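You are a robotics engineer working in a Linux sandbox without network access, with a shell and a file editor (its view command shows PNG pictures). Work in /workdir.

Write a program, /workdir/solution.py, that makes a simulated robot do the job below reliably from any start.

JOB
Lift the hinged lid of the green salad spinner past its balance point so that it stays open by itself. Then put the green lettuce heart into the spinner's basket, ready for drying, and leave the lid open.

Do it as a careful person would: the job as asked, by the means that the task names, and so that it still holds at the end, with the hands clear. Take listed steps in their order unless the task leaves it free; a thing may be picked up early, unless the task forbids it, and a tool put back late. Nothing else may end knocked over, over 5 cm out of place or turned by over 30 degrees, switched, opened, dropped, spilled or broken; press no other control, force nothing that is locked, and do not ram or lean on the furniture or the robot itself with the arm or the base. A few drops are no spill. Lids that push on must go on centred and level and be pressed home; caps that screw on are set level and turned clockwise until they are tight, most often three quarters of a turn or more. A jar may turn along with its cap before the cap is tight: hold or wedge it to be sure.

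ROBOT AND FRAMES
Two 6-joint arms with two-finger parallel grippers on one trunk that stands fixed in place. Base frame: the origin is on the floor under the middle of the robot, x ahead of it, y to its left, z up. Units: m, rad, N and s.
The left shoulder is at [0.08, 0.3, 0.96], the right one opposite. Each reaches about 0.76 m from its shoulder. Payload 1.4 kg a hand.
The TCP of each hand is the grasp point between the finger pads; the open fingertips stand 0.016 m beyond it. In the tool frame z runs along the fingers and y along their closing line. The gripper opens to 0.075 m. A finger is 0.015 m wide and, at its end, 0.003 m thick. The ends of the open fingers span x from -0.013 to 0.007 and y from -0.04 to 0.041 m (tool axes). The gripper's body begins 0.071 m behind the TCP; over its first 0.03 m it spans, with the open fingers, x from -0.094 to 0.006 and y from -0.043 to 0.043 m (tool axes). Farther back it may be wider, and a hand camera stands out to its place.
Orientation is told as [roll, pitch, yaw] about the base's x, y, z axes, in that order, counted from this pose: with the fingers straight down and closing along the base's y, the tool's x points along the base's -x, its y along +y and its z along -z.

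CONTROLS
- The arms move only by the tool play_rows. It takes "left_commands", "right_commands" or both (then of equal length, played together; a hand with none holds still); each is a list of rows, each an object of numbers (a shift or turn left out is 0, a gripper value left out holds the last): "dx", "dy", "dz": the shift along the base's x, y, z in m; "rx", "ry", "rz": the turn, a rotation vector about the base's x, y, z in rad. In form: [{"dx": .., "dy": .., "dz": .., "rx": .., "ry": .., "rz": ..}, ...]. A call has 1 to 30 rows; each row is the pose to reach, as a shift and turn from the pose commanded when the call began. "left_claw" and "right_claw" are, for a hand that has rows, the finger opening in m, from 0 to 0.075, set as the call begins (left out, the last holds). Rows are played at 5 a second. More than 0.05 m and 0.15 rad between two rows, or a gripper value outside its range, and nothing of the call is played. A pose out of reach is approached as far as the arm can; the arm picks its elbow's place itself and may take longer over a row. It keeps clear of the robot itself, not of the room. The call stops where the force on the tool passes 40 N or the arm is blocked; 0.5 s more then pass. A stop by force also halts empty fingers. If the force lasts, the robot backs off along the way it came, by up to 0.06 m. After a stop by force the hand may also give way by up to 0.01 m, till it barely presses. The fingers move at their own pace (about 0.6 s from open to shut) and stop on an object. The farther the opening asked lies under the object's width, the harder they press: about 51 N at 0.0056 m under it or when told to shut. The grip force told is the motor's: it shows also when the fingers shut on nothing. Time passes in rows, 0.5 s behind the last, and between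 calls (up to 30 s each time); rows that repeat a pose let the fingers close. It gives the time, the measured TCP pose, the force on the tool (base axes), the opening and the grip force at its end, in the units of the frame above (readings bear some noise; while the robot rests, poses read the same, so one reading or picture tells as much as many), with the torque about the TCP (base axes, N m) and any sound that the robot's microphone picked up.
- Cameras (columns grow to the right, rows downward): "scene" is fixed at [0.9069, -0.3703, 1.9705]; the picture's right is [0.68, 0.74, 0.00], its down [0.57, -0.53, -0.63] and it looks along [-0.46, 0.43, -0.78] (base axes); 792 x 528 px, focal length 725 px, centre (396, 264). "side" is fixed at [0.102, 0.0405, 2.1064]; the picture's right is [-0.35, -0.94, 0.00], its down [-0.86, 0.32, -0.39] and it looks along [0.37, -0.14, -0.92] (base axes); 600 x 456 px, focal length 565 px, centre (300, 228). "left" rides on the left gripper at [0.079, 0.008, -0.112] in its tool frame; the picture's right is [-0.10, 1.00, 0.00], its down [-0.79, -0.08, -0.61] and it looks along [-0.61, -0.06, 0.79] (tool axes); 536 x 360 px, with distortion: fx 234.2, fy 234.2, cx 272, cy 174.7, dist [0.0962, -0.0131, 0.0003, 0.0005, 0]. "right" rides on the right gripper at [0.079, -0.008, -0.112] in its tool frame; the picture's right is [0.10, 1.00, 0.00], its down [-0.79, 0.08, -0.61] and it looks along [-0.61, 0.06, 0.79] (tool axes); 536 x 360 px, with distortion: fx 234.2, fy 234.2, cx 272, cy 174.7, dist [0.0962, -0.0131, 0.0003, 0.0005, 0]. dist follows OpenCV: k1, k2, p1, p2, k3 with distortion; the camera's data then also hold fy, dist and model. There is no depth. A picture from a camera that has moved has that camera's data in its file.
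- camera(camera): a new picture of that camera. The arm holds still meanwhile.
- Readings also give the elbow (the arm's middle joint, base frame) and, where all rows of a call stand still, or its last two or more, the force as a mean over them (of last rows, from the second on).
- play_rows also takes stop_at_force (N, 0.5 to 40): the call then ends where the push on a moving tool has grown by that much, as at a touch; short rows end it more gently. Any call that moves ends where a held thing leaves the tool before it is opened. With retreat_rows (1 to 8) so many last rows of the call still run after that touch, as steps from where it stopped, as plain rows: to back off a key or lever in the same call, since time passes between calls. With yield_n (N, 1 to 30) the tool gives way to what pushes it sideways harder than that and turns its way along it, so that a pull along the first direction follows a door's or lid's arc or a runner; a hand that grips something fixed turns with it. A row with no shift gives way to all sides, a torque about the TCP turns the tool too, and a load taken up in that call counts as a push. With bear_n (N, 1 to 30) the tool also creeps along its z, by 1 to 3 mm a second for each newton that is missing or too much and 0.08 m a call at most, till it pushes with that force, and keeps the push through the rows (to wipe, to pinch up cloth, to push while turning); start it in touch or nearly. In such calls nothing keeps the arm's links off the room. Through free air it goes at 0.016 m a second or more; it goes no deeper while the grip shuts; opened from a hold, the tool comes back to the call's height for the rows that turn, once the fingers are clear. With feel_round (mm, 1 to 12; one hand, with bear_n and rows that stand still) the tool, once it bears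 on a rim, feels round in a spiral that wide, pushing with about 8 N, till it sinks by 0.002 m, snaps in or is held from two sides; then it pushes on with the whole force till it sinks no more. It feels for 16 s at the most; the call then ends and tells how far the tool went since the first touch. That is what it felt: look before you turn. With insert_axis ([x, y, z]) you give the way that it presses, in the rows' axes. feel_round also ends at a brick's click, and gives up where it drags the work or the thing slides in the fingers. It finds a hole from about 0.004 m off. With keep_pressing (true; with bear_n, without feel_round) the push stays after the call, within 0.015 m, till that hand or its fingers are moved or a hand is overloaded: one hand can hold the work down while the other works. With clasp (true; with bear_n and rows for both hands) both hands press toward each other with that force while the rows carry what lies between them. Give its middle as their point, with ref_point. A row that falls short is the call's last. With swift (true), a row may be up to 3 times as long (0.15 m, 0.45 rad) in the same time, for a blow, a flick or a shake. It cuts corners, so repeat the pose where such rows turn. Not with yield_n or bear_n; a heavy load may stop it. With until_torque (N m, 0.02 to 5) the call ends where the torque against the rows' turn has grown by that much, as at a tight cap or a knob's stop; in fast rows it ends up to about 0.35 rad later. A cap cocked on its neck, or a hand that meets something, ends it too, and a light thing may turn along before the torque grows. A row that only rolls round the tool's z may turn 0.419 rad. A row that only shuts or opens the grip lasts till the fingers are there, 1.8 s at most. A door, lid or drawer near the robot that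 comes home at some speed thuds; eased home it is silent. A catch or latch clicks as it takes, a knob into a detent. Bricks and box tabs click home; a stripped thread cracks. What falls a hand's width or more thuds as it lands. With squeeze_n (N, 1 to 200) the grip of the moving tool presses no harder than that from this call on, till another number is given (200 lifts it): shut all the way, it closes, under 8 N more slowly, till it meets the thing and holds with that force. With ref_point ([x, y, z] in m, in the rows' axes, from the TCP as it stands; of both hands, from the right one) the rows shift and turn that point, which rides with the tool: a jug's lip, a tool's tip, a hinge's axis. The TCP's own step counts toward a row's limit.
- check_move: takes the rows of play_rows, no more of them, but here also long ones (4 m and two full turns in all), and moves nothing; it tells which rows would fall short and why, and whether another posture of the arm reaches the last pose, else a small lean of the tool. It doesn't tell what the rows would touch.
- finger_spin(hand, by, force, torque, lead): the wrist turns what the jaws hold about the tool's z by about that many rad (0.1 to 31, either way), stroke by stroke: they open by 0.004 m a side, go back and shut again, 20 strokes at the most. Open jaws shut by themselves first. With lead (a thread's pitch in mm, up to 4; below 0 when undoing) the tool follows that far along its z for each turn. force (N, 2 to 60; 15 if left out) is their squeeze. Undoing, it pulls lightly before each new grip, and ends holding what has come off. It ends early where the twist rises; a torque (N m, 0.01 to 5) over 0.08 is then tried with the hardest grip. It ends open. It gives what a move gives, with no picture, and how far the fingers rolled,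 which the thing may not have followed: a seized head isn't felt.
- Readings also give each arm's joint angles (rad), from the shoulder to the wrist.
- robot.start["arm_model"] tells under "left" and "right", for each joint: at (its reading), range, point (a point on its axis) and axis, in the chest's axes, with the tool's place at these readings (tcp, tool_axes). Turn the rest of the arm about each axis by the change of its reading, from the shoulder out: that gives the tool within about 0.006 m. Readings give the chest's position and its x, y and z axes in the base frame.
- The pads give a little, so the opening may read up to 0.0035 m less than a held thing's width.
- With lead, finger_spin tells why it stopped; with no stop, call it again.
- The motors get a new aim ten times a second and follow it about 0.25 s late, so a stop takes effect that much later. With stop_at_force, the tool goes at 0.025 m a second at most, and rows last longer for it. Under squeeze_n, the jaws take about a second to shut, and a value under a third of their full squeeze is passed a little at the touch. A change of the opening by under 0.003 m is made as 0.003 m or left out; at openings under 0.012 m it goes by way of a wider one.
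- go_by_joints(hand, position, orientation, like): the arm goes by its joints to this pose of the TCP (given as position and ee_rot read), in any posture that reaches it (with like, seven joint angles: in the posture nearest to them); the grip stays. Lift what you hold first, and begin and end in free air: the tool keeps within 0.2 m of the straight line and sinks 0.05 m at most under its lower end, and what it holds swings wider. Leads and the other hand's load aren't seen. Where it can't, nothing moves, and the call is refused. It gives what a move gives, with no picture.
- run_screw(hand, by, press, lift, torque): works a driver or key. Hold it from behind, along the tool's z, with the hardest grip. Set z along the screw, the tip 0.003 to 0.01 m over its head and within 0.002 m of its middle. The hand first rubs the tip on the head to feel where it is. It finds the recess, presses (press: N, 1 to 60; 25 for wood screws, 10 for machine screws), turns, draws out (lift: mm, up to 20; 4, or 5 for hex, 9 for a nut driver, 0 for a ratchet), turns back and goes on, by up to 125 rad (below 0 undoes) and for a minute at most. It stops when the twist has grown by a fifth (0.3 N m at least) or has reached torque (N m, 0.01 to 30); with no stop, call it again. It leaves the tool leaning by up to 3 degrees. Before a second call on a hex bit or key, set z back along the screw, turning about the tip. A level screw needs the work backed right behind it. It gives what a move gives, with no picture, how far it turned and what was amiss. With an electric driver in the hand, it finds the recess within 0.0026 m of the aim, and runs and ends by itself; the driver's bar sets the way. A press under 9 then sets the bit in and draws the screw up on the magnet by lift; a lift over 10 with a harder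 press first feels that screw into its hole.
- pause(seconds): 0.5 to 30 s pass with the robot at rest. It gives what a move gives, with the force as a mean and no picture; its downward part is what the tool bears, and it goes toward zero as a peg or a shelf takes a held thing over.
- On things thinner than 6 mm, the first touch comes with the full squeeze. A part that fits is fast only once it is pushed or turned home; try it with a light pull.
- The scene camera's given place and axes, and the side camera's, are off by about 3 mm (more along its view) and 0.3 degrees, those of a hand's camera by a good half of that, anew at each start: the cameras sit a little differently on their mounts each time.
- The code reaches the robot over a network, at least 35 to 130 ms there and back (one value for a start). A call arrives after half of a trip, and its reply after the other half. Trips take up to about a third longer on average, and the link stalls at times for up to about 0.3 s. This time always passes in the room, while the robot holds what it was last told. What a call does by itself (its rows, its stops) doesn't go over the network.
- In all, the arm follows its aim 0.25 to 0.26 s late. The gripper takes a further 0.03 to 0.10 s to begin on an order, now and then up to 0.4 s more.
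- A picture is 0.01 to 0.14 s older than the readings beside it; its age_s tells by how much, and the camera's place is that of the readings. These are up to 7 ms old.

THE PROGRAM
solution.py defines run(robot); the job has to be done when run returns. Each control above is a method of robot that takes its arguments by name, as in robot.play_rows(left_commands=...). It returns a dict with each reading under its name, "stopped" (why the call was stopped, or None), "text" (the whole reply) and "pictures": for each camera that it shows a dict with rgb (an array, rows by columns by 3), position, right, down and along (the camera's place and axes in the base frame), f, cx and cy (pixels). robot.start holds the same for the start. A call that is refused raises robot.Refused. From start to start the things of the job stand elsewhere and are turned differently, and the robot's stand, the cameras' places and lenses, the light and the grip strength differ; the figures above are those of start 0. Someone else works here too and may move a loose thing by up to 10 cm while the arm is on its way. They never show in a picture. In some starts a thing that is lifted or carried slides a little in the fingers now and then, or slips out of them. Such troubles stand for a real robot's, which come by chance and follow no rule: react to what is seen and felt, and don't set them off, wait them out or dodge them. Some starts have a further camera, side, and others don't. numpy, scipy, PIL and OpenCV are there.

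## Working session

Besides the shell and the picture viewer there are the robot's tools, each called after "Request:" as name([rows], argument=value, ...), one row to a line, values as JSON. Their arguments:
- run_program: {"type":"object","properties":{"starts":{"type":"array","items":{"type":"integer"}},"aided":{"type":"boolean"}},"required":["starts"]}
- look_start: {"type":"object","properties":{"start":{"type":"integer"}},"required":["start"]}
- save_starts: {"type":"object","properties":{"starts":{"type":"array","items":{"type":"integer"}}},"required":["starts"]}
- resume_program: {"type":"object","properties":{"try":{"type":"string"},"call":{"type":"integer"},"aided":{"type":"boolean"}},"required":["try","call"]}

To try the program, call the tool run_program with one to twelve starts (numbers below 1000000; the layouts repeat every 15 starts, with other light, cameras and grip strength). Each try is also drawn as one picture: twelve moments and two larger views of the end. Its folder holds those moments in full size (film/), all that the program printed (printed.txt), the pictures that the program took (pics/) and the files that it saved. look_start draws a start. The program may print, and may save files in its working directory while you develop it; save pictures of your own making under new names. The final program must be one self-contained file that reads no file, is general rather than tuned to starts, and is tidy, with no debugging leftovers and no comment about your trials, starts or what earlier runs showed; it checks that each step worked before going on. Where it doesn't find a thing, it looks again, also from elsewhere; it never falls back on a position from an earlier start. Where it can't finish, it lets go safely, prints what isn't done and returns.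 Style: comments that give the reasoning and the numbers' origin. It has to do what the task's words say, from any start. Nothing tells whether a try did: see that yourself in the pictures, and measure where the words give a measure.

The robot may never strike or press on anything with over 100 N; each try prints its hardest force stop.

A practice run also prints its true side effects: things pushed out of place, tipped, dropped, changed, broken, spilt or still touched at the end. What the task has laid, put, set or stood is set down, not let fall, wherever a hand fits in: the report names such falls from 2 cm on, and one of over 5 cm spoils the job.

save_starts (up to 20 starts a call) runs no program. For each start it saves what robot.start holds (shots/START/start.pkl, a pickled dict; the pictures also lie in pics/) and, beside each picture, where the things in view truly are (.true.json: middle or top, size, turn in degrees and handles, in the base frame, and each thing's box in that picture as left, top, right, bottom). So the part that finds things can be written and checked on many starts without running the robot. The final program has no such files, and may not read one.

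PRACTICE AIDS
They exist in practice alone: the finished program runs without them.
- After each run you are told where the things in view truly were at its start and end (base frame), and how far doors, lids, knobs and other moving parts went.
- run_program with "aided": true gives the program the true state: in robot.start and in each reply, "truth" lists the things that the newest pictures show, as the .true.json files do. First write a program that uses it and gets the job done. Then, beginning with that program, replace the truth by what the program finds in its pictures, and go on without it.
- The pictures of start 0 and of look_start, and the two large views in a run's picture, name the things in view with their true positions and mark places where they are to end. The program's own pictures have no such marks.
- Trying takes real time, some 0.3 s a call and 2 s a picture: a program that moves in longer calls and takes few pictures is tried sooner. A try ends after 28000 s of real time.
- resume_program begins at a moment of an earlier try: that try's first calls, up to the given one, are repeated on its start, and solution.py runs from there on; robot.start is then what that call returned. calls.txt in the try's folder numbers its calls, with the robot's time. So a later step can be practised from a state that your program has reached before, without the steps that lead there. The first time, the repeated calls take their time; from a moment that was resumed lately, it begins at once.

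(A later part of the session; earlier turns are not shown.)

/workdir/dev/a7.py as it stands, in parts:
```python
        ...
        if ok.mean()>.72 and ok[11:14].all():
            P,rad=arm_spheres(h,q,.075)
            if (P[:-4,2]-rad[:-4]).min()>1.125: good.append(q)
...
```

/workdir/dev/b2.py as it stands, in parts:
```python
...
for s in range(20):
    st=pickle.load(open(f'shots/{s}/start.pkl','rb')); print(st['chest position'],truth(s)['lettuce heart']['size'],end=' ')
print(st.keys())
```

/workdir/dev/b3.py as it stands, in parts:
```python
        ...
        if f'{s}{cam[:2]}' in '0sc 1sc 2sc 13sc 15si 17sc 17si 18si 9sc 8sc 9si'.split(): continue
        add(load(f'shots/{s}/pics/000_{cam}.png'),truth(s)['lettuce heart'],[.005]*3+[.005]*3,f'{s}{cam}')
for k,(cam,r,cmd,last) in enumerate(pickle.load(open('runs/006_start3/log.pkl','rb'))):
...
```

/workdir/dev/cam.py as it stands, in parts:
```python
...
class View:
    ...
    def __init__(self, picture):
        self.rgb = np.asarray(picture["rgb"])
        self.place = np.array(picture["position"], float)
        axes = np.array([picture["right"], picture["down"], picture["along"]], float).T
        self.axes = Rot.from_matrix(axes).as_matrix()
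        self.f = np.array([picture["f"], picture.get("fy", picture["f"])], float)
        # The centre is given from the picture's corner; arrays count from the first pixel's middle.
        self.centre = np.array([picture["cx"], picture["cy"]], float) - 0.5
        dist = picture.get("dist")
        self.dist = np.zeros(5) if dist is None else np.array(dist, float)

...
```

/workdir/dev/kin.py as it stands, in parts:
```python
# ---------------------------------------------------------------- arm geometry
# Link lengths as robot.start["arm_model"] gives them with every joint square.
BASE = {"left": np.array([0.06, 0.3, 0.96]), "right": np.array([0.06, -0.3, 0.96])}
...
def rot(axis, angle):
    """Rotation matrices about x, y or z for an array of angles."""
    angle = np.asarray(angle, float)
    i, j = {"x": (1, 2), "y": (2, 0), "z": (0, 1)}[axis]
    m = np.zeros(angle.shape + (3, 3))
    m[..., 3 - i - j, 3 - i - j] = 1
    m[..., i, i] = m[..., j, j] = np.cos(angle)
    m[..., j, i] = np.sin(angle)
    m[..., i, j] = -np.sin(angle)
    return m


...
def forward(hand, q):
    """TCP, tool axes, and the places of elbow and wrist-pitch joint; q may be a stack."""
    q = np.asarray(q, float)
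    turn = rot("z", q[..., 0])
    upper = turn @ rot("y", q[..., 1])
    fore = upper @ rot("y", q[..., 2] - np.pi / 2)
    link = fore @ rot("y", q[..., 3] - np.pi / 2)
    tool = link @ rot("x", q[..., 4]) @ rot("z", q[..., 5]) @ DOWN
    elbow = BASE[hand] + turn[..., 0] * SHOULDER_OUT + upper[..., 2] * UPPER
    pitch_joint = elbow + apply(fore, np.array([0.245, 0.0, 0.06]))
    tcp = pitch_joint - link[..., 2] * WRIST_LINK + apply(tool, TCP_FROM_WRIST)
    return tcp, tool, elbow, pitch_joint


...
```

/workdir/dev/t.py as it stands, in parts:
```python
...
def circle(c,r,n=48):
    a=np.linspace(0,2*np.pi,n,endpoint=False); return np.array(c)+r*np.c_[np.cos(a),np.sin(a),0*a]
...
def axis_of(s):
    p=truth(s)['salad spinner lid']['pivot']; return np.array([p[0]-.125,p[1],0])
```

View /workdir/view/a.png

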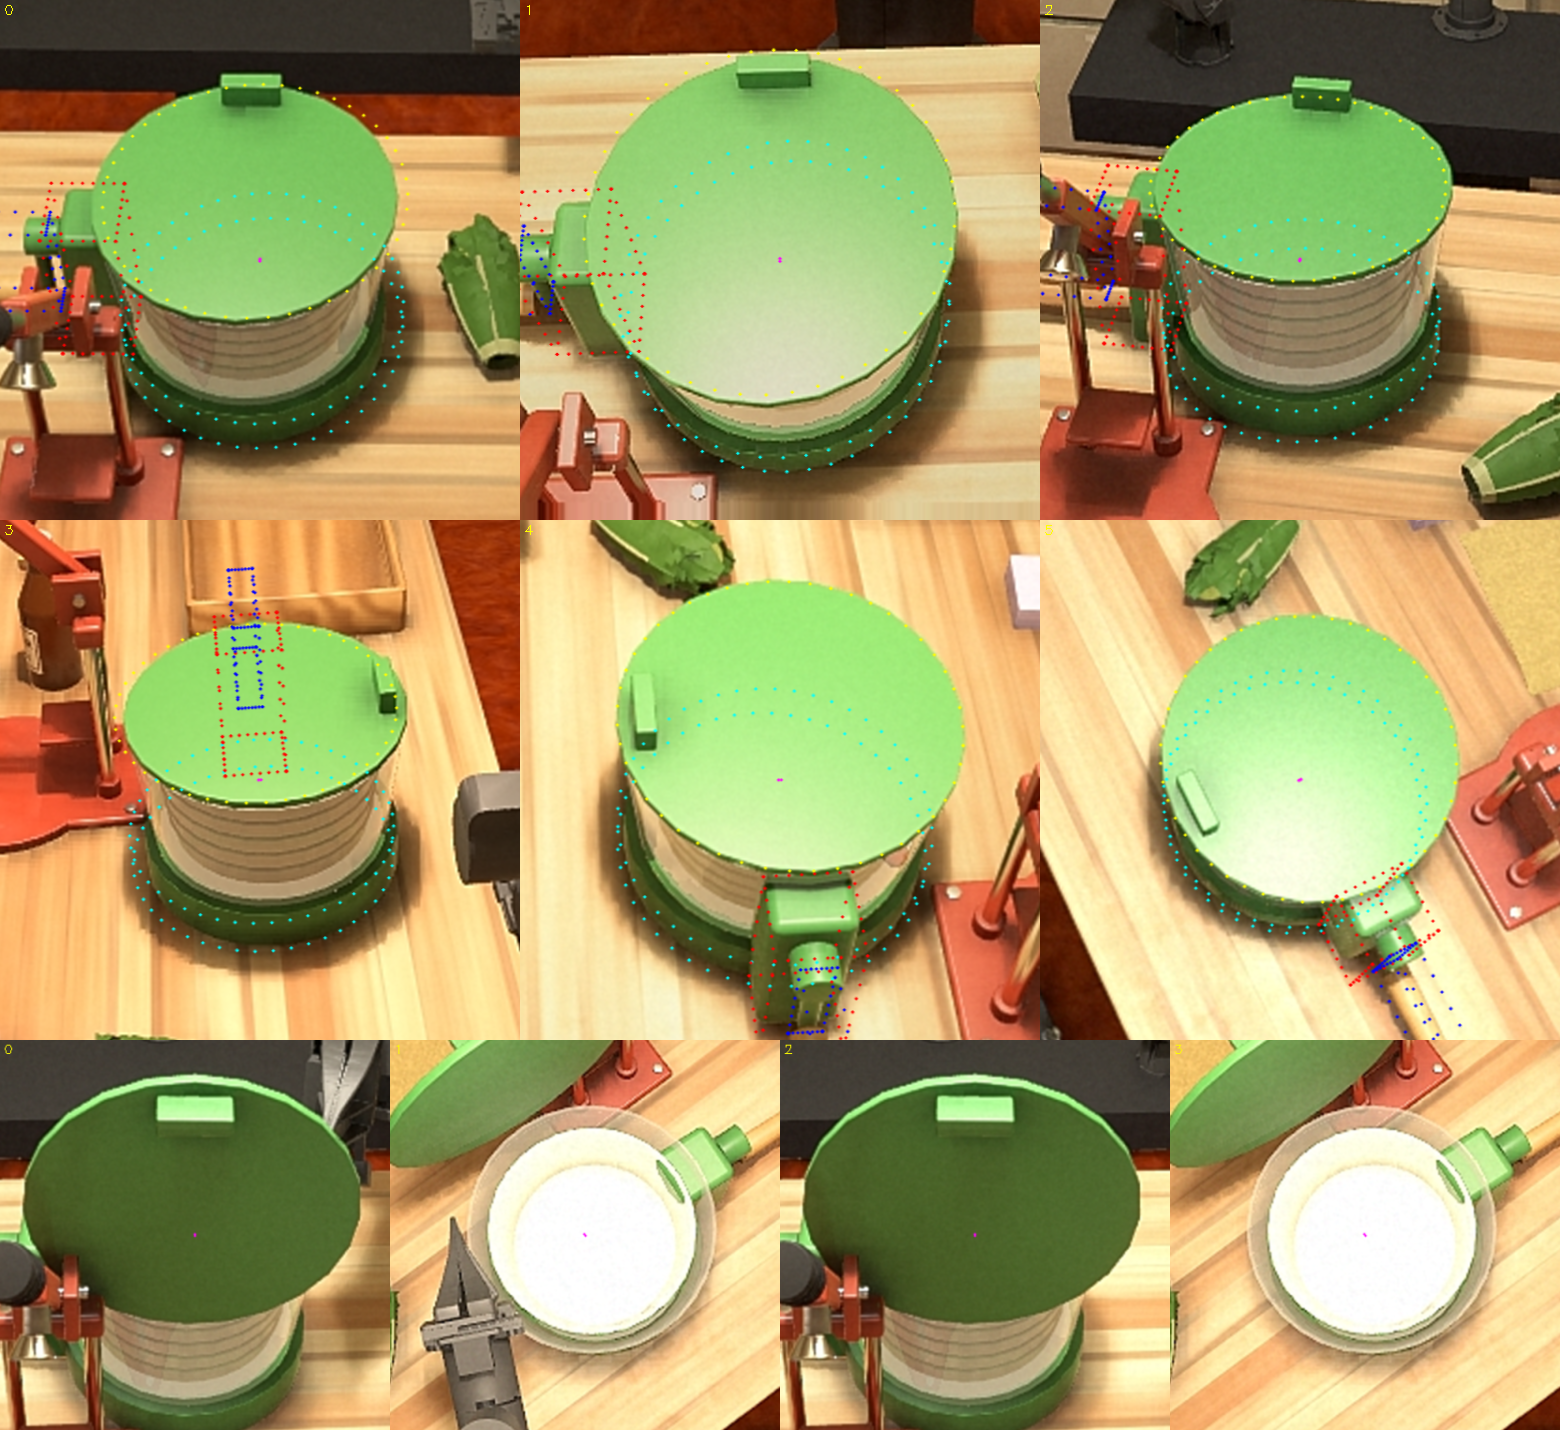

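```bash
mkdir -p /workdir/src && cd /workdir && cat > src/1_geometry.py <<'E'
"""Open the salad spinner's lid and lay the lettuce heart in its basket.

The lid has no overhang to hook, and its handle swings out of reach, so both arms open it: one
raises it a little by the handle, the other goes under it and pushes it over. The lettuce is then
taken by its slim stem half and set down on the basket's floor.

The hands lie up to 25 mm and 6 degrees from where they are read. One Kalman filter therefore holds
the places of the things together with the errors of arms and cameras; every picture corrects it
by fitting the things' outlines. Poses are chosen anew each time for reach and clearance.
Lengths are in m, angles in rad.
"""
import cv2
import numpy as np
from scipy.spatial.transform import Rotation as Rot

DEG = np.pi / 180


def rot(axis, angle):
    """Rotation matrices about x, y or z for an array of angles."""
    angle = np.asarray(angle, float)
    i, j = {"x": (1, 2), "y": (2, 0), "z": (0, 1)}[axis]
    m = np.zeros(angle.shape + (3, 3))
    m[..., 3 - i - j, 3 - i - j] = 1
    m[..., i, i] = m[..., j, j] = np.cos(angle)
    m[..., j, i] = np.sin(angle)
    m[..., i, j] = -np.sin(angle)
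    return m


def apply(m, v):
    return (m @ np.asarray(v, float)[..., None])[..., 0]


def placed(origin, axes, points):
    """Points (n, 3) of a frame, or of a stack of frames, in the outer frame."""
    return origin[..., None, :] + points @ np.swapaxes(axes, -1, -2)


def vector(*parts):
    return np.stack(np.broadcast_arrays(*parts), -1).astype(float)


def length(v):
    return np.linalg.norm(v, axis=-1)


def ring(radius, z, count=32):
    angle = np.linspace(0, 2 * np.pi, count, endpoint=False)
    return vector(radius * np.cos(angle), radius * np.sin(angle), z)


def grid(*values):
    """Every combination of the values, one to a row; of three pairs, a box's corners."""
    return np.stack(np.meshgrid(*values, indexing="ij"), -1).reshape(-1, len(values)).astype(float)


def signed_distance(*beyond):
    """Distance to a box or cylinder, from how far a point lies beyond each of its bounds."""
    beyond = vector(*beyond)
    return length(np.maximum(beyond, 0)) + np.minimum(beyond.max(-1), 0)


# ---------------------------------------------------------------- the arms
# Links and joint ranges are those of robot.start["arm_model"]. The joints as used here: turn,
# shoulder, elbow, wrist pitch, wrist yaw (0 = straight) and roll.
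BASE = {"left": np.array([0.06, 0.3, 0.96]), "right": np.array([0.06, -0.3, 0.96])}
SHOULDER_OUT, UPPER, WRIST_LINK = 0.02, 0.264, 0.074
FOREARM = np.array([0.245, 0.0, 0.06])
TCP_FROM_WRIST = np.array([0.044, 0.0, 0.1663])
Q_LOW = np.array([-2.5, -1.536, 0.035, -1.536, -1.536, -2.059])
Q_HIGH = np.array([2.5, 2.059, 3.054, 1.536, 1.536, 2.059])
DOWN = np.diag([-1.0, 1.0, -1.0])  # tool axes at roll = pitch = yaw = 0
OPEN, FINGERTIP = 0.075, 0.016


def tool_axes(heading, tilt, roll=0.0, side=0.0):
    """The tool, tilted up from straight down towards a heading, then swung aside and rolled."""
    return rot("z", heading) @ rot("y", -np.asarray(tilt)) @ rot("x", side) @ rot("z", roll) @ DOWN


def bearing(hand, point):
    return np.arctan2(point[..., 1] - BASE[hand][1], point[..., 0] - BASE[hand][0])


def forward(hand, q):
    """TCP, tool axes, and the places of elbow and wrist-pitch joint; q may be a stack."""
    turn = rot("z", q[..., 0])
    upper = turn @ rot("y", q[..., 1])
    fore = upper @ rot("y", q[..., 2] - np.pi / 2)
    link = fore @ rot("y", q[..., 3] - np.pi / 2)
    tool = link @ rot("x", q[..., 4]) @ rot("z", q[..., 5]) @ DOWN
    elbow = BASE[hand] + turn[..., 0] * SHOULDER_OUT + upper[..., 2] * UPPER
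    pitch_joint = elbow + apply(fore, FOREARM)
    tcp = pitch_joint - link[..., 2] * WRIST_LINK + apply(tool, TCP_FROM_WRIST)
    return tcp, tool, elbow, pitch_joint


def inverse(hand, tcp, tool):
    """Joints for a stack of poses, and the elbow's bend; a bend below 0 means out of reach."""
    wrist = tcp - apply(tool, TCP_FROM_WRIST) - BASE[hand]
    turn = np.arctan2(wrist[..., 1], wrist[..., 0])
    local = rot("z", -turn) @ tool @ DOWN  # = Ry(pitch) Rx(yaw) Rz(roll)
    pitch = np.arctan2(local[..., 0, 2], local[..., 2, 2])
    yaw = -np.arcsin(np.clip(local[..., 1, 2], -1, 1))
    roll = np.arctan2(local[..., 1, 0], local[..., 1, 1])
    out = length(wrist[..., :2]) - SHOULDER_OUT + WRIST_LINK * np.sin(pitch)
    up = wrist[..., 2] + WRIST_LINK * np.cos(pitch)
    fore = length(FOREARM)
    cos_bend = (out ** 2 + up ** 2 - UPPER ** 2 - fore ** 2) / (2 * UPPER * fore)
    bend = np.arccos(np.clip(cos_bend, -1, 1))
    shoulder = np.arctan2(out, up) - np.arctan2(fore * np.sin(bend), UPPER + fore * np.cos(bend))
    elbow = bend + np.arctan2(FOREARM[2], FOREARM[0])
    wrist_pitch = (pitch - shoulder - elbow) % (2 * np.pi) - np.pi
    return vector(turn, shoulder, elbow, wrist_pitch, yaw, roll), np.where(cos_bend < 1, bend, 1 - cos_bend)


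def arm_spheres(hand, gap):
    """The gripper as spheres (x, y, z, radius) in tool axes, measured in pictures of it."""
    finger = [(0.005, 0.0015, 0.014, 0.002), (-0.009, 0.0015, 0.014, 0.002),
              (0.002, 0.004, -0.01, 0.005), (-0.018, 0.004, -0.01, 0.005),
              (-0.002, 0.008, -0.033, 0.008), (-0.033, 0.008, -0.033, 0.008),
              (-0.004, 0.012, -0.056, 0.011), (-0.045, 0.012, -0.056, 0.011), (-0.084, 0.012, -0.056, 0.011)]
    spheres = [(x, side * (gap / 2 + y), z, r) for x, y, z, r in finger for side in (-1, 1)]
    spheres += [(x, y, -0.072, 0.014) for x in (-0.008, -0.045, -0.08) for y in (-0.036, 0, 0.036)]
    spheres += [(-0.078, 0, -0.095, 0.02)] + [(-0.044, 0, z, 0.03) for z in (-0.10, -0.135, -0.17)]
    lens = 0.008 if hand == "left" else -0.008  # the camera stands out on a stalk
    spheres += [(x, lens, -0.116, 0.007) for x in np.arange(0, 0.07, 0.015)] + [(0.083, lens, -0.117, 0.017)]
    return np.array(spheres)


# Parts of the list that body() gives, which runs from the fingertips to the shoulder.
BEHIND_TIPS, BEHIND_FINGERS = slice(8, None), slice(12, None)


def body(hand, q, gap):
    """Centres (..., n, 3) and radii (n) of spheres that cover gripper, wrist and arm."""
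    tcp, tool, elbow, pitch_joint = forward(hand, q)
    gripper = arm_spheres(hand, gap)
    link = rot("z", q[..., 0]) @ rot("y", q[..., 1:4].sum(-1) - np.pi)
    yaw_motor = tcp - apply(tool, TCP_FROM_WRIST) + 0.06 * link[..., 0]
    centres = [placed(tcp, tool, gripper[:, :3]), yaw_motor[..., None, :]]
    for a, b in ((pitch_joint, elbow), (elbow, BASE[hand])):
        centres.append(a[..., None, :] + (b - a)[..., None, :] * np.arange(0, 1, 0.25)[:, None])
    return np.concatenate(centres, -2), np.r_[gripper[:, 3], 0.042, np.full(8, 0.048)]


# ---------------------------------------------------------------- the things
# Sizes are measured in pictures. A spinner is (x, y of its axis, yaw, lid angle); at yaw 0 the
# hinge is on its far side and the crank on its right.
TABLE, CLUTTER = 0.9, 0.96  # the table's top, and the top of the low things that lie about on it
BOWL_RADIUS, BOWL_TOP = 0.12, 1.066
RIM_RADIUS, RIM_TOP = 0.099, 1.051  # the basket within the bowl
FLOOR_RADIUS, FLOOR = 0.085, 0.954
HINGE = np.array([0.125, 0.0, 1.071])
LID_STOP = 100 * DEG
# In the lid's frame, which has its origin on the hinge:
LID_MIDDLE, LID_RADIUS, LID_HALF = np.array([-0.125, 0.0, 0.0]), 0.1207, 0.0035
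HANDLE, HANDLE_HALF = np.array([-0.228, 0.0, 0.016]), np.array([0.006, 0.025, 0.013])
# Gearbox with crank, in the spinner's frame:
GEARBOX, GEARBOX_HALF = np.array([0.0, -0.18, 0.975]), np.array([0.03, 0.09, 0.075])

# The lettuce's x runs from its stem to its leafy end. The profile (x, radius) is that of its green
# part; the pale stem end, 0.012 long, can't be told from wood.
PROFILE = [(-0.059, 0.018), (-0.04, 0.025), (-0.02, 0.0305), (0.0, 0.033), (0.02, 0.035),
           (0.04, 0.032), (0.055, 0.025), (0.066, 0.013)]
LEAVES = np.concatenate([ring(r, x, 16)[:, [2, 0, 1]] * (1, 1, 0.92) for x, r in PROFILE])
CORE = vector([-0.052, -0.03, -0.005, 0.02, 0.045], 0, 0)  # spheres that cover all of it
CORE_RADII = np.array([0.02, 0.028, 0.032, 0.034, 0.028])
LYING = 0.031  # the height of its middle over what it lies on


def lid_frame(spinner, angle=None):
    """Origin and axes of the lid; the spinner or the angle may be a stack."""
    turn = rot("z", spinner[..., 2])
    hinge = vector(spinner[..., 0], spinner[..., 1], 0) + apply(turn, HINGE)
    return hinge, turn @ rot("y", spinner[..., 3] if angle is None else angle)


def to_lid(points, spinner, angle=None):
    """Distance of points (..., n, 3) from the lid."""
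    hinge, axes = lid_frame(spinner, angle)
    p = (points - hinge) @ axes - LID_MIDDLE
    return signed_distance(length(p[..., :2]) - LID_RADIUS, np.abs(p[..., 2]) - LID_HALF)


def to_wall(points, spinner):
    """Distance from the sides of basket and bowl, and from the gearbox."""
    p = (points - (spinner[0], spinner[1], 0)) @ rot("z", spinner[2])
    r, z = length(p[..., :2]), p[..., 2]
    inner = np.interp(z, (FLOOR, RIM_TOP), (FLOOR_RADIUS, RIM_RADIUS - 0.002))
    basket = signed_distance(np.maximum(inner - r, r - BOWL_RADIUS), z - RIM_TOP)
    bowl = signed_distance(np.abs(r - BOWL_RADIUS + 0.003) - 0.003, z - BOWL_TOP)
    gearbox = signed_distance(*np.moveaxis(np.abs(p - GEARBOX) - GEARBOX_HALF, -1, 0))
    return np.minimum(np.minimum(basket, bowl), gearbox)


def to_spheres(points, centres, radii):
    squared = (points ** 2).sum(-1, keepdims=True) - 2 * points @ centres.T + (centres ** 2).sum(-1)
    return (np.sqrt(np.maximum(squared, 0)) - radii).min(-1)
E
sed -i 's/arm_spheres/gripper_spheres/' src/1_geometry.py
cat > src/2_vision.py <<'E'


# ---------------------------------------------------------------- pictures
# The filter's state: spinner; lettuce (x, y, z, yaw, pitch); for each arm six joint offsets and a
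# shift; for each fixed camera a shift and a turn.
SPINNER, LID_ANGLE, LETTUCE = slice(0, 4), 3, slice(4, 9)
ERRORS = {"left": slice(9, 18), "right": slice(18, 27), "scene": slice(27, 33), "side": slice(33, 39)}
GREEN = 0.03  # greenness of lid and leaves is 0.1 to 0.4, that of wood, white and grey below 0


def true_pose(hand, q, x):
    """Where the tool is by the state x when the joints read q."""
    error = x[ERRORS[hand]]
    tcp, tool = forward(hand, q + error[:6])[:2]
    return tcp + error[6:], tool


def camera_pose(picture):
    axes = np.array([picture["right"], picture["down"], picture["along"]], float).T
    return np.array(picture["position"], float), Rot.from_matrix(axes).as_matrix()


def sample(image, pixels):
    """The image at pixels (rows, n, 2), also between them; NaN outside of it."""
    pixels = pixels.astype(np.float32)
    return cv2.remap(image, pixels[..., 0], pixels[..., 1], cv2.INTER_LINEAR, borderValue=np.nan)


class View:
    """One picture and its camera. What the arms hide in it is marked as blind."""

    def __init__(self, name, picture, arms, x):
        self.name = name
        self.joints = {hand: arm.q for hand, arm in arms.items()}
        self.told = arms[name].mount if name in arms else camera_pose(picture)
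        self.f = np.array([picture["f"], picture.get("fy") or picture["f"]], float)
        # The centre is given from the picture's corner; arrays count from the first pixel's middle.
        self.centre = np.array([picture["cx"], picture["cy"]], float) - 0.5
        self.dist = np.zeros(5) if picture.get("dist") is None else np.array(picture["dist"], float)
        red, green, blue = cv2.split(cv2.GaussianBlur(np.asarray(picture["rgb"], np.float32), (0, 0), 0.8))
        # Ratios bear changes of light; the 20 keeps grain in the dark from counting as colour.
        self.green = (green - np.maximum(red, blue)) / (green + 20)
        self.lack_of_blue = (green - blue) / (green + 20)
        self.green_over_red = green - red
        self.brightness, self.whiteness = np.log(green + 20), np.log(blue + 20)
        self.aim(x)
        self.blind = np.zeros(green.shape, np.uint8)
        for arm in arms.values():
            if arm.hand == name:
                self.cover_own_gripper(*true_pose(name, arm.q, x), arm.gap)
            else:
                self.cover_spheres(*arm.spheres(arm.q, arm.gap))

    def aim(self, x):
        """Puts the camera where the state x has it."""
        if self.name in BASE:
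            tcp, tool = true_pose(self.name, self.joints[self.name], x)
            self.place, self.axes = tcp + tool @ self.told[0], tool @ self.told[1]
        else:
            error = x[ERRORS[self.name]]
            self.place, self.axes = self.told[0] + error[:3], Rot.from_rotvec(error[3:]).as_matrix() @ self.told[1]

    def depth(self, points):
        return (points - self.place) @ self.axes[:, 2]

    def project(self, points):
        p = (points - self.place) @ self.axes
        xy = p[..., :2] / np.maximum(p[..., 2:], 1e-3)
        r2 = np.minimum((xy ** 2).sum(-1, keepdims=True), 3.0)  # the polynomial holds only in the picture
        k1, k2, _, _, k3 = self.dist
        return np.clip(xy * (1 + r2 * (k1 + r2 * (k2 + r2 * k3))) * self.f + self.centre, -4e3, 4e3)

    def silhouette(self, parts, spare=0):
        """The pixels that these convex parts cover, with some to spare round them."""
        mask = np.zeros(self.green.shape, np.uint8)
        for part in parts:
            ahead = part[self.depth(part) > 0.01]
            if len(ahead) > 2:
                cv2.fillConvexPoly(mask, cv2.convexHull(self.project(ahead).round().astype(np.int32)), 1)
        return cv2.dilate(mask, np.ones((2 * spare + 1,) * 2, np.uint8))

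    def cover_own_gripper(self, tcp, tool, gap):
        """Two wedge-shaped fingers on a rail and a housing."""
        parts = [grid((-0.094, 0.006), (-gap / 2 - 0.024, gap / 2 + 0.024), (-0.075, -0.056)),
                 grid((-0.094, 0.006), (-0.048, 0.048), (-0.11, -0.07))]
        for side in (-1, 1):
            parts.append(np.r_[grid((-0.013, 0.007), side * (gap / 2 + np.array([0, 0.003])), FINGERTIP),
                               grid((-0.06, 0.006), side * (gap / 2 + np.array([0, 0.024])), -0.06)])
        self.blind |= self.silhouette([placed(tcp, tool, part) for part in parts], spare=3)

    def cover_spheres(self, centres, radii):
        """The 0.012 more closes the gaps between the spheres and allows for the arm's error."""
        for pixel, depth, radius in zip(self.project(centres), self.depth(centres), radii + 0.012):
            if depth > radius:
                cv2.circle(self.blind, (int(pixel[0]), int(pixel[1])), int(self.f[0] * radius / depth), 1, -1)

    def outline(self, corners, *parts):
        """Samples, 4 px apart, on the outline of convex parts (lists of corners' indices).

        Gives for each part the weights that mix the corners into its samples, and their outward
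        normals. Samples that lie within another part are left out."""
        pixels = self.project(corners).astype(np.float32)
        hulls = [part[cv2.convexHull(pixels[part], returnPoints=False)[:, 0]] for part in parts]
        result = []
        for hull in hulls:
            following = np.roll(hull, -1)
            sides = pixels[following] - pixels[hull]
            spans = np.minimum(length(sides), 300) + 1e-6
            along = np.arange(2, spans.sum() - 1e-3, 4.0)
            side = np.searchsorted(np.cumsum(spans), along)
            rest = ((np.cumsum(spans)[side] - along) / spans[side])[:, None]
            mix = np.eye(len(corners))[hull[side]] * rest + np.eye(len(corners))[following[side]] * (1 - rest)
            normals = sides[side][:, ::-1] * (1, -1) / (length(sides[side])[:, None] + 1e-9)
            keep = np.array([all(cv2.pointPolygonTest(pixels[other], tuple(at), True) < -1.5
                                 for other in hulls if other is not hull) for at in mix @ pixels], bool)
            keep &= self.depth(mix @ corners) > 0.02
            result.append((mix[keep], normals[keep]))
        return result

    def edges(self, kind, pixels, normals, reach, blind):
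        """How far along each normal the nearest edge of that kind lies; NaN where there is none."""
        steps = np.arange(-reach - 2.5, reach + 2.6, 0.5)
        line = pixels[:, None] + normals[:, None] * steps[:, None]
        level = sample({"green": self.green_over_red, "white": self.whiteness, "shade": self.brightness}[kind], line)
        drop = level[:, 3:-7] - level[:, 7:-3]  # over 2 px, outward
        green, hidden = sample(self.green, line), sample(blind, line)
        inside, outside = green[:, :-10], green[:, 10:]
        if kind == "green":    # from green to anything else
            good = (inside > GREEN) & (outside < GREEN) & (drop > 4)
        elif kind == "white":  # from the white basket to something at least a tenth darker
            good = (np.abs(inside + 0.04) < 0.08) & (drop > 0.1)
        else:                  # between two shades of green
            drop = np.abs(drop)
            good = (inside > GREEN) & (outside > GREEN) & (drop > 0.06)
        good &= (hidden[:, 5:-5] == 0) & (drop >= np.roll(drop, 1, 1)) & (drop >= np.roll(drop, -1, 1))
        nearest = np.where(good, np.abs(steps[5:-5]), np.inf).argmin(1)
        return np.where(good.any(1), steps[5:-5][nearest], np.nan)

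    def match(self, mask, blind, inside, outside):
        """For each guess, how well its inside points fall on the mask and its outside points beside it.

        1 is perfect; what is hidden counts neither for nor against."""
        votes = np.where(blind > 0, np.nan, mask).astype(np.float32)
        on, beside = (np.concatenate([sample(votes, self.project(points[i:i + 20000]))
                                      for i in range(0, len(points), 20000)]) for points in (inside, outside))
        return np.nan_to_num(2 * on - 1).mean(1) - np.nan_to_num(beside).mean(1)


# ---------------------------------------------------------------- the filter
class Belief:
    """Mean x and covariance of the state."""

    def __init__(self):
        self.x, self.cov = np.zeros(39), np.zeros((39, 39))
        for camera in ("scene", "side"):  # 3 mm and 0.3 degrees off, as the robot's description says
            self.loosen(ERRORS[camera], [0.003] * 3 + [0.3 * DEG] * 3)

    def loosen(self, block, spread):
        self.cov[block, block] += np.diag(np.square(spread))

    def reset(self, block, mean, spread):
        self.x[block] = mean
        self.cov[block, :] = self.cov[:, block] = 0
        self.loosen(block, spread)

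    def add_arm(self, hand, q):
        """The joints' offsets, as found by comparing hand cameras with known places, cancel at the TCP
        to some 4 mm when the fingers point down, as they do in the posture q."""
        shift = (forward(hand, q)[0] - forward(hand, q + 1e-4 * np.eye(6))[0]).T / 1e-4
        effect = np.r_[np.eye(6), shift] * np.array([0.7, 0.5, 0.9, 3.2, 1.5, 2.2]) * DEG
        self.cov[ERRORS[hand], ERRORS[hand]] = effect @ effect.T
        self.loosen(ERRORS[hand], [0] * 6 + [0.004] * 3)

    def arm_moved(self, hand, angle):
        """Play and flex change with the posture, by about 1.5 mm and 0.4 degrees for a rad."""
        self.loosen(ERRORS[hand], np.sqrt(angle) * np.array([0] * 3 + [0.3 * DEG] * 3 + [0.0012] * 3))

    def measure(self, thing, view, x, reach):
        """Samples the thing's outline in one view and seeks the edges that go with it.

        Gives the edges' distances (px), their slopes by the state, the distance that still counts
        as a hit, and the share of the outline that is in sight."""
        view.aim(x)
        corners = thing.corners(x, view)
        blind = thing.blind(view).astype(np.float32)
        contours = [c for c in thing.contours(view, corners, x) if len(c[1])]
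        if not contours:
            return np.zeros(0), np.zeros((0, len(x))), 1.0, 0.0
        mix, normals = (np.concatenate([c[k] for c in contours]) for k in (1, 2))
        kinds = np.concatenate([[c[0]] * len(c[1]) for c in contours])
        pixels = view.project(mix @ corners)
        slope = np.zeros((len(mix), len(x)))
        for i in np.r_[thing.block, ERRORS[view.name]]:
            nudged = x + 1e-4 * np.eye(len(x))[i]
            view.aim(nudged)
            slope[:, i] = ((view.project(mix @ thing.corners(nudged, view)) - pixels) * normals).sum(1) / 1e-4
        view.aim(x)
        tolerance = 1 + thing.roughness * view.f[0] / np.median(length(mix @ corners - view.place))
        in_sight = sample(blind, pixels[None])[0] == 0
        # Seek as far as the state is in doubt at first, and only within the tolerance at last.
        doubt = np.sqrt(np.einsum("ni,ij,nj->n", slope, self.cov, slope)[in_sight].max(initial=0))
        radius = np.ceil(2 * tolerance + reach * min(2 * doubt, 45))
        distance = np.full(len(mix), np.nan)
        for kind in set(kinds[in_sight]):
            chosen = in_sight & (kinds == kind)
            distance[chosen] = view.edges(kind, pixels[chosen], normals[chosen], radius, blind)
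        return distance[in_sight], slope[in_sight], tolerance, in_sight.mean(), radius

    def fit(self, thing, views):
        """An iterated, robust update by the thing's outline; the belief itself stays as it is."""
        x, unit = self.x.copy(), np.eye(len(self.x))
        for reach in (1, 0.7, 0.45, 0.25, 0.12, 0.05, 0, 0):
            seen = [self.measure(thing, view, x, reach) for view in views]
            step = np.zeros(len(x))
            for _ in range(4):
                information, pull = np.zeros_like(unit), np.zeros(len(x))
                for distance, slope, tolerance, _, radius in seen:
                    found = ~np.isnan(distance)
                    off, slope = distance[found], slope[found]
                    scale = max(tolerance, 0.35 * radius)
                    # Neighbouring samples err alike, so a view counts as 25 of them at the most.
                    weight = min(1, 25 / max(len(off), 1)) / (scale + (off - slope @ step) ** 2 / scale) ** 2
                    information += slope.T * weight @ slope
                    pull += slope.T @ (weight * (off + slope @ (x - self.x)))
                cov = np.linalg.solve(unit + self.cov @ information, self.cov)
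                change = cov @ pull
                step = self.x + change - x
            x = x + step
        support = [np.mean(np.abs(distance - slope @ step) < tolerance) if share > 0.2 and len(distance) > 12
                   else np.nan for distance, slope, tolerance, share, _ in seen]
        return Fit(x, (cov + cov.T) / 2, np.array(support), change @ (pull - information @ change))

    def accept(self, fit):
        self.x, self.cov = fit.x, fit.cov


# support: for each view the share of the outline in sight that has its edge (NaN: too little is in
# sight). surprise: the squared length of the correction, in standard deviations.
Fit = namedtuple("Fit", "x cov support surprise")
SEARCH_X, SEARCH_Y = (0.3, 0.86), (-0.6, 0.62)  # the part of the table within the arms' reach


class Spinner:
    """How the spinner shows in pictures: by lid and handle, and when open by the basket's rim."""
    name, block, roughness = "salad spinner", SPINNER, 0.0008
    LID = np.r_[ring(LID_RADIUS, -LID_HALF), ring(LID_RADIUS, LID_HALF)] + LID_MIDDLE
    GRIP = HANDLE + HANDLE_HALF * grid((-1, 1), (-1, 1), (-1, 1))
    PARTS = np.split(np.arange(104), (64, 72))  # lid, handle and rim among the corners

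    def __init__(self, belief):
        self.belief, self.lettuce = belief, None

    @property
    def state(self):
        return self.belief.x[SPINNER]

    def corners(self, x, view=None):
        rim = ring(RIM_RADIUS, RIM_TOP) + (x[0], x[1], 0)
        return np.r_[placed(*lid_frame(x[SPINNER]), np.r_[self.LID, self.GRIP]), rim]

    def solids(self):
        """Lid, bowl and gearbox as convex parts."""
        frame = vector(*self.state[:2], 0), rot("z", self.state[2])
        return [self.corners(self.belief.x)[:72],
                placed(*frame, np.r_[ring(BOWL_RADIUS, TABLE), ring(BOWL_RADIUS, BOWL_TOP)]),
                placed(*frame, GEARBOX + GEARBOX_HALF * grid((-1, 1), (-1, 1), (-1, 1)))]

    def blind(self, view):
        if self.lettuce.holder is None:
            return view.blind
        return view.blind | view.silhouette([self.lettuce.corners(self.belief.x, view)], spare=8)

    def contours(self, view, corners, x):
        lid, handle, rim = self.PARTS
        contours = []
        for mix, normals in view.outline(corners, lid, handle):
            if view.place[2] < BOWL_TOP:  # from below, the bowl hides what is seen across its top
                points = mix @ corners
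                share = (points[:, 2:] - BOWL_TOP) / (points[:, 2:] - view.place[2])
                clear = length((points + (view.place - points) * share)[:, :2] - x[:2]) > BOWL_RADIUS - 0.004
                mix, normals = mix[clear], normals[clear]
            contours.append(("green", mix, normals))
        if x[LID_ANGLE] < 10 * DEG and view.place[2] > BOWL_TOP + 0.05:
            contours.append(("shade", *view.outline(corners, handle)[0]))
        if x[LID_ANGLE] > 80 * DEG and view.place[2] > BOWL_TOP + 0.03:
            contours.append(("white", *view.outline(corners, rim, lid)[0]))
        return contours

    def search(self, views):
        """Tries the lid's disc at every place and angle; gives the states to fit from."""
        yaw, angle = self.state[2:]
        guesses = grid(np.arange(*SEARCH_X, 0.015), np.arange(*SEARCH_Y, 0.015), yaw, np.arange(0, 101, 10) * DEG)
        inside = placed(*lid_frame(guesses), np.r_[ring(0.105, 0, 16), ring(0.055, 0, 6)] + LID_MIDDLE)
        outside = placed(*lid_frame(guesses), ring(0.14, 0, 16) + LID_MIDDLE)
        score = sum(view.match(view.green > GREEN, self.blind(view), inside, outside) for view in views)
        # A single view leaves some doubt about the angle: the one expected gets the benefit.
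        best = guesses[np.argmax(score - 0.15 * np.minimum(np.abs(guesses[:, 3] - angle), 0.5))]
        if score.max() < 0.4:
            return []
        return [(best, (0.012, 0.012, 6 * DEG, 6 * DEG if best[3] else 0.3 * DEG))]

    def find_handle(self, views):
        """Sets the yaw of a shut spinner: the handle is the only place on the lid that has edges."""
        guesses = grid(*self.state[:2], np.arange(-90, 91, 2) * DEG, 0)
        points = placed(*lid_frame(guesses), HANDLE + HANDLE_HALF * grid((-1, 0, 1), np.linspace(-1, 1, 7), (-1, 0)))
        score = np.zeros(len(guesses))
        for view in views:
            view.aim(self.belief.x)
            on_lid = view.silhouette([self.corners(self.belief.x)[:64]]) & (view.green > GREEN) & (1 - view.blind)
            contrast = np.hypot(*np.gradient(view.brightness)) * cv2.erode(on_lid, np.ones((5, 5), np.uint8))
            score += np.nan_to_num(sample(cv2.GaussianBlur(contrast, (0, 0), 1.5), view.project(points))).mean(1)
        self.belief.reset(slice(2, 3), guesses[score.argmax(), 2], [4 * DEG])


class Lettuce:
    """How the lettuce shows in pictures. While it is held, its state is its pose in a frame that
    rides with the hand and was the base frame at the moment of the grip."""
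    name, block, roughness = "lettuce heart", LETTUCE, 0.002

    def __init__(self, belief, spinner):
        self.belief, self.spinner, spinner.lettuce = belief, spinner, self
        self.known, self.holder, self.gripped_at = False, None, None

    @property
    def state(self):
        return self.belief.x[LETTUCE]

    @staticmethod
    def frame(state):
        return state[..., :3], rot("z", state[..., 3]) @ rot("y", state[..., 4])

    def in_tool(self, x):
        """Middle and axes of the held lettuce in tool axes."""
        (middle, axes), (tcp, tool) = self.frame(x[LETTUCE]), self.gripped_at
        return (middle - tcp) @ tool, tool.T @ axes

    def corners(self, x, view):
        if self.holder is None:
            return placed(*self.frame(x[LETTUCE]), LEAVES)
        return placed(*true_pose(self.holder, view.joints[self.holder], x), placed(*self.in_tool(x), LEAVES))

    def blind(self, view):
        solids = self.spinner.solids()
        return view.blind | view.silhouette(solids if self.holder is None else solids[:1], spare=4)

    def contours(self, view, corners, x):
        mix, normals = view.outline(corners, np.arange(len(corners)))[0]
        sides = mix[:, :16].sum(1) < 0.99
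        # At the stem the green ends along that half of the first ring which faces the camera.
        end, pixels = corners[:16], view.project(corners[:16])
        sight = view.place - end
        facing = ((end - end.mean(0)) * sight).sum(1) > 0.008 * length(sight)
        across = (np.roll(pixels, -1, 0) - np.roll(pixels, 1, 0))[:, ::-1] * (1, -1)
        outward = view.project(end + 0.1 * (end.mean(0) - corners.mean(0))) - pixels
        across *= (np.sign((across * outward).sum(1)) / (length(across) + 1e-9))[:, None]
        return [("green", mix[sides], normals[sides]), ("green", np.eye(len(corners))[:16][facing], across[facing])]

    @staticmethod
    def leafy(view):
        """Leaves have far less blue in them (a lack of 0.45 to 0.7) than green paint (under 0.3)."""
        return (view.green > GREEN) & (view.lack_of_blue > 0.33)

    def search(self, views):
        """Tries its outline at every place and yaw on the table; gives both ways round to fit from."""
        guesses = grid(np.arange(*SEARCH_X, 0.01), np.arange(*SEARCH_Y, 0.01), TABLE + LYING, np.arange(12) * 15 * DEG, 0)
        guesses = guesses[length(guesses[:, :2] - self.spinner.state[:2]) > BOWL_RADIUS + 0.02]
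        inside = placed(*self.frame(guesses), np.r_[ring(1, 0, 10) * (0.05, 0.02, 0), grid((-0.025, 0, 0.025), 0, 0)])
        outside = placed(*self.frame(guesses), ring(1, 0, 12) * (0.09, 0.058, 0))
        score = sum(view.match(self.leafy(view), self.blind(view), inside, outside) for view in views)
        if score.max() < 0.3:
            return []
        best = guesses[score.argmax()]
        return [(best + (0, 0, 0, turn, 0), (0.012, 0.012, 0.002, 12 * DEG, 2 * DEG)) for turn in (0, np.pi)]
E
sed -i 's/^import cv2$/from collections import namedtuple\n\nimport cv2/' src/1_geometry.py
python3 - <<'E'
import re
s=open('/workdir/src/2_vision.py').read()
s=s.replace("return np.zeros(0), np.zeros((0, len(x))), 1.0, 0.0\n","return np.zeros(0), np.zeros((0, len(x))), 1.0, 0.0, 0.0\n")
s=s.replace("as a hit, and the share of the outline that is in sight.","as a hit, the share of the outline that is in sight, and how far edges were sought.")
open('/workdir/src/2_vision.py','w').write(s)
E
```

```text
(no output)
```

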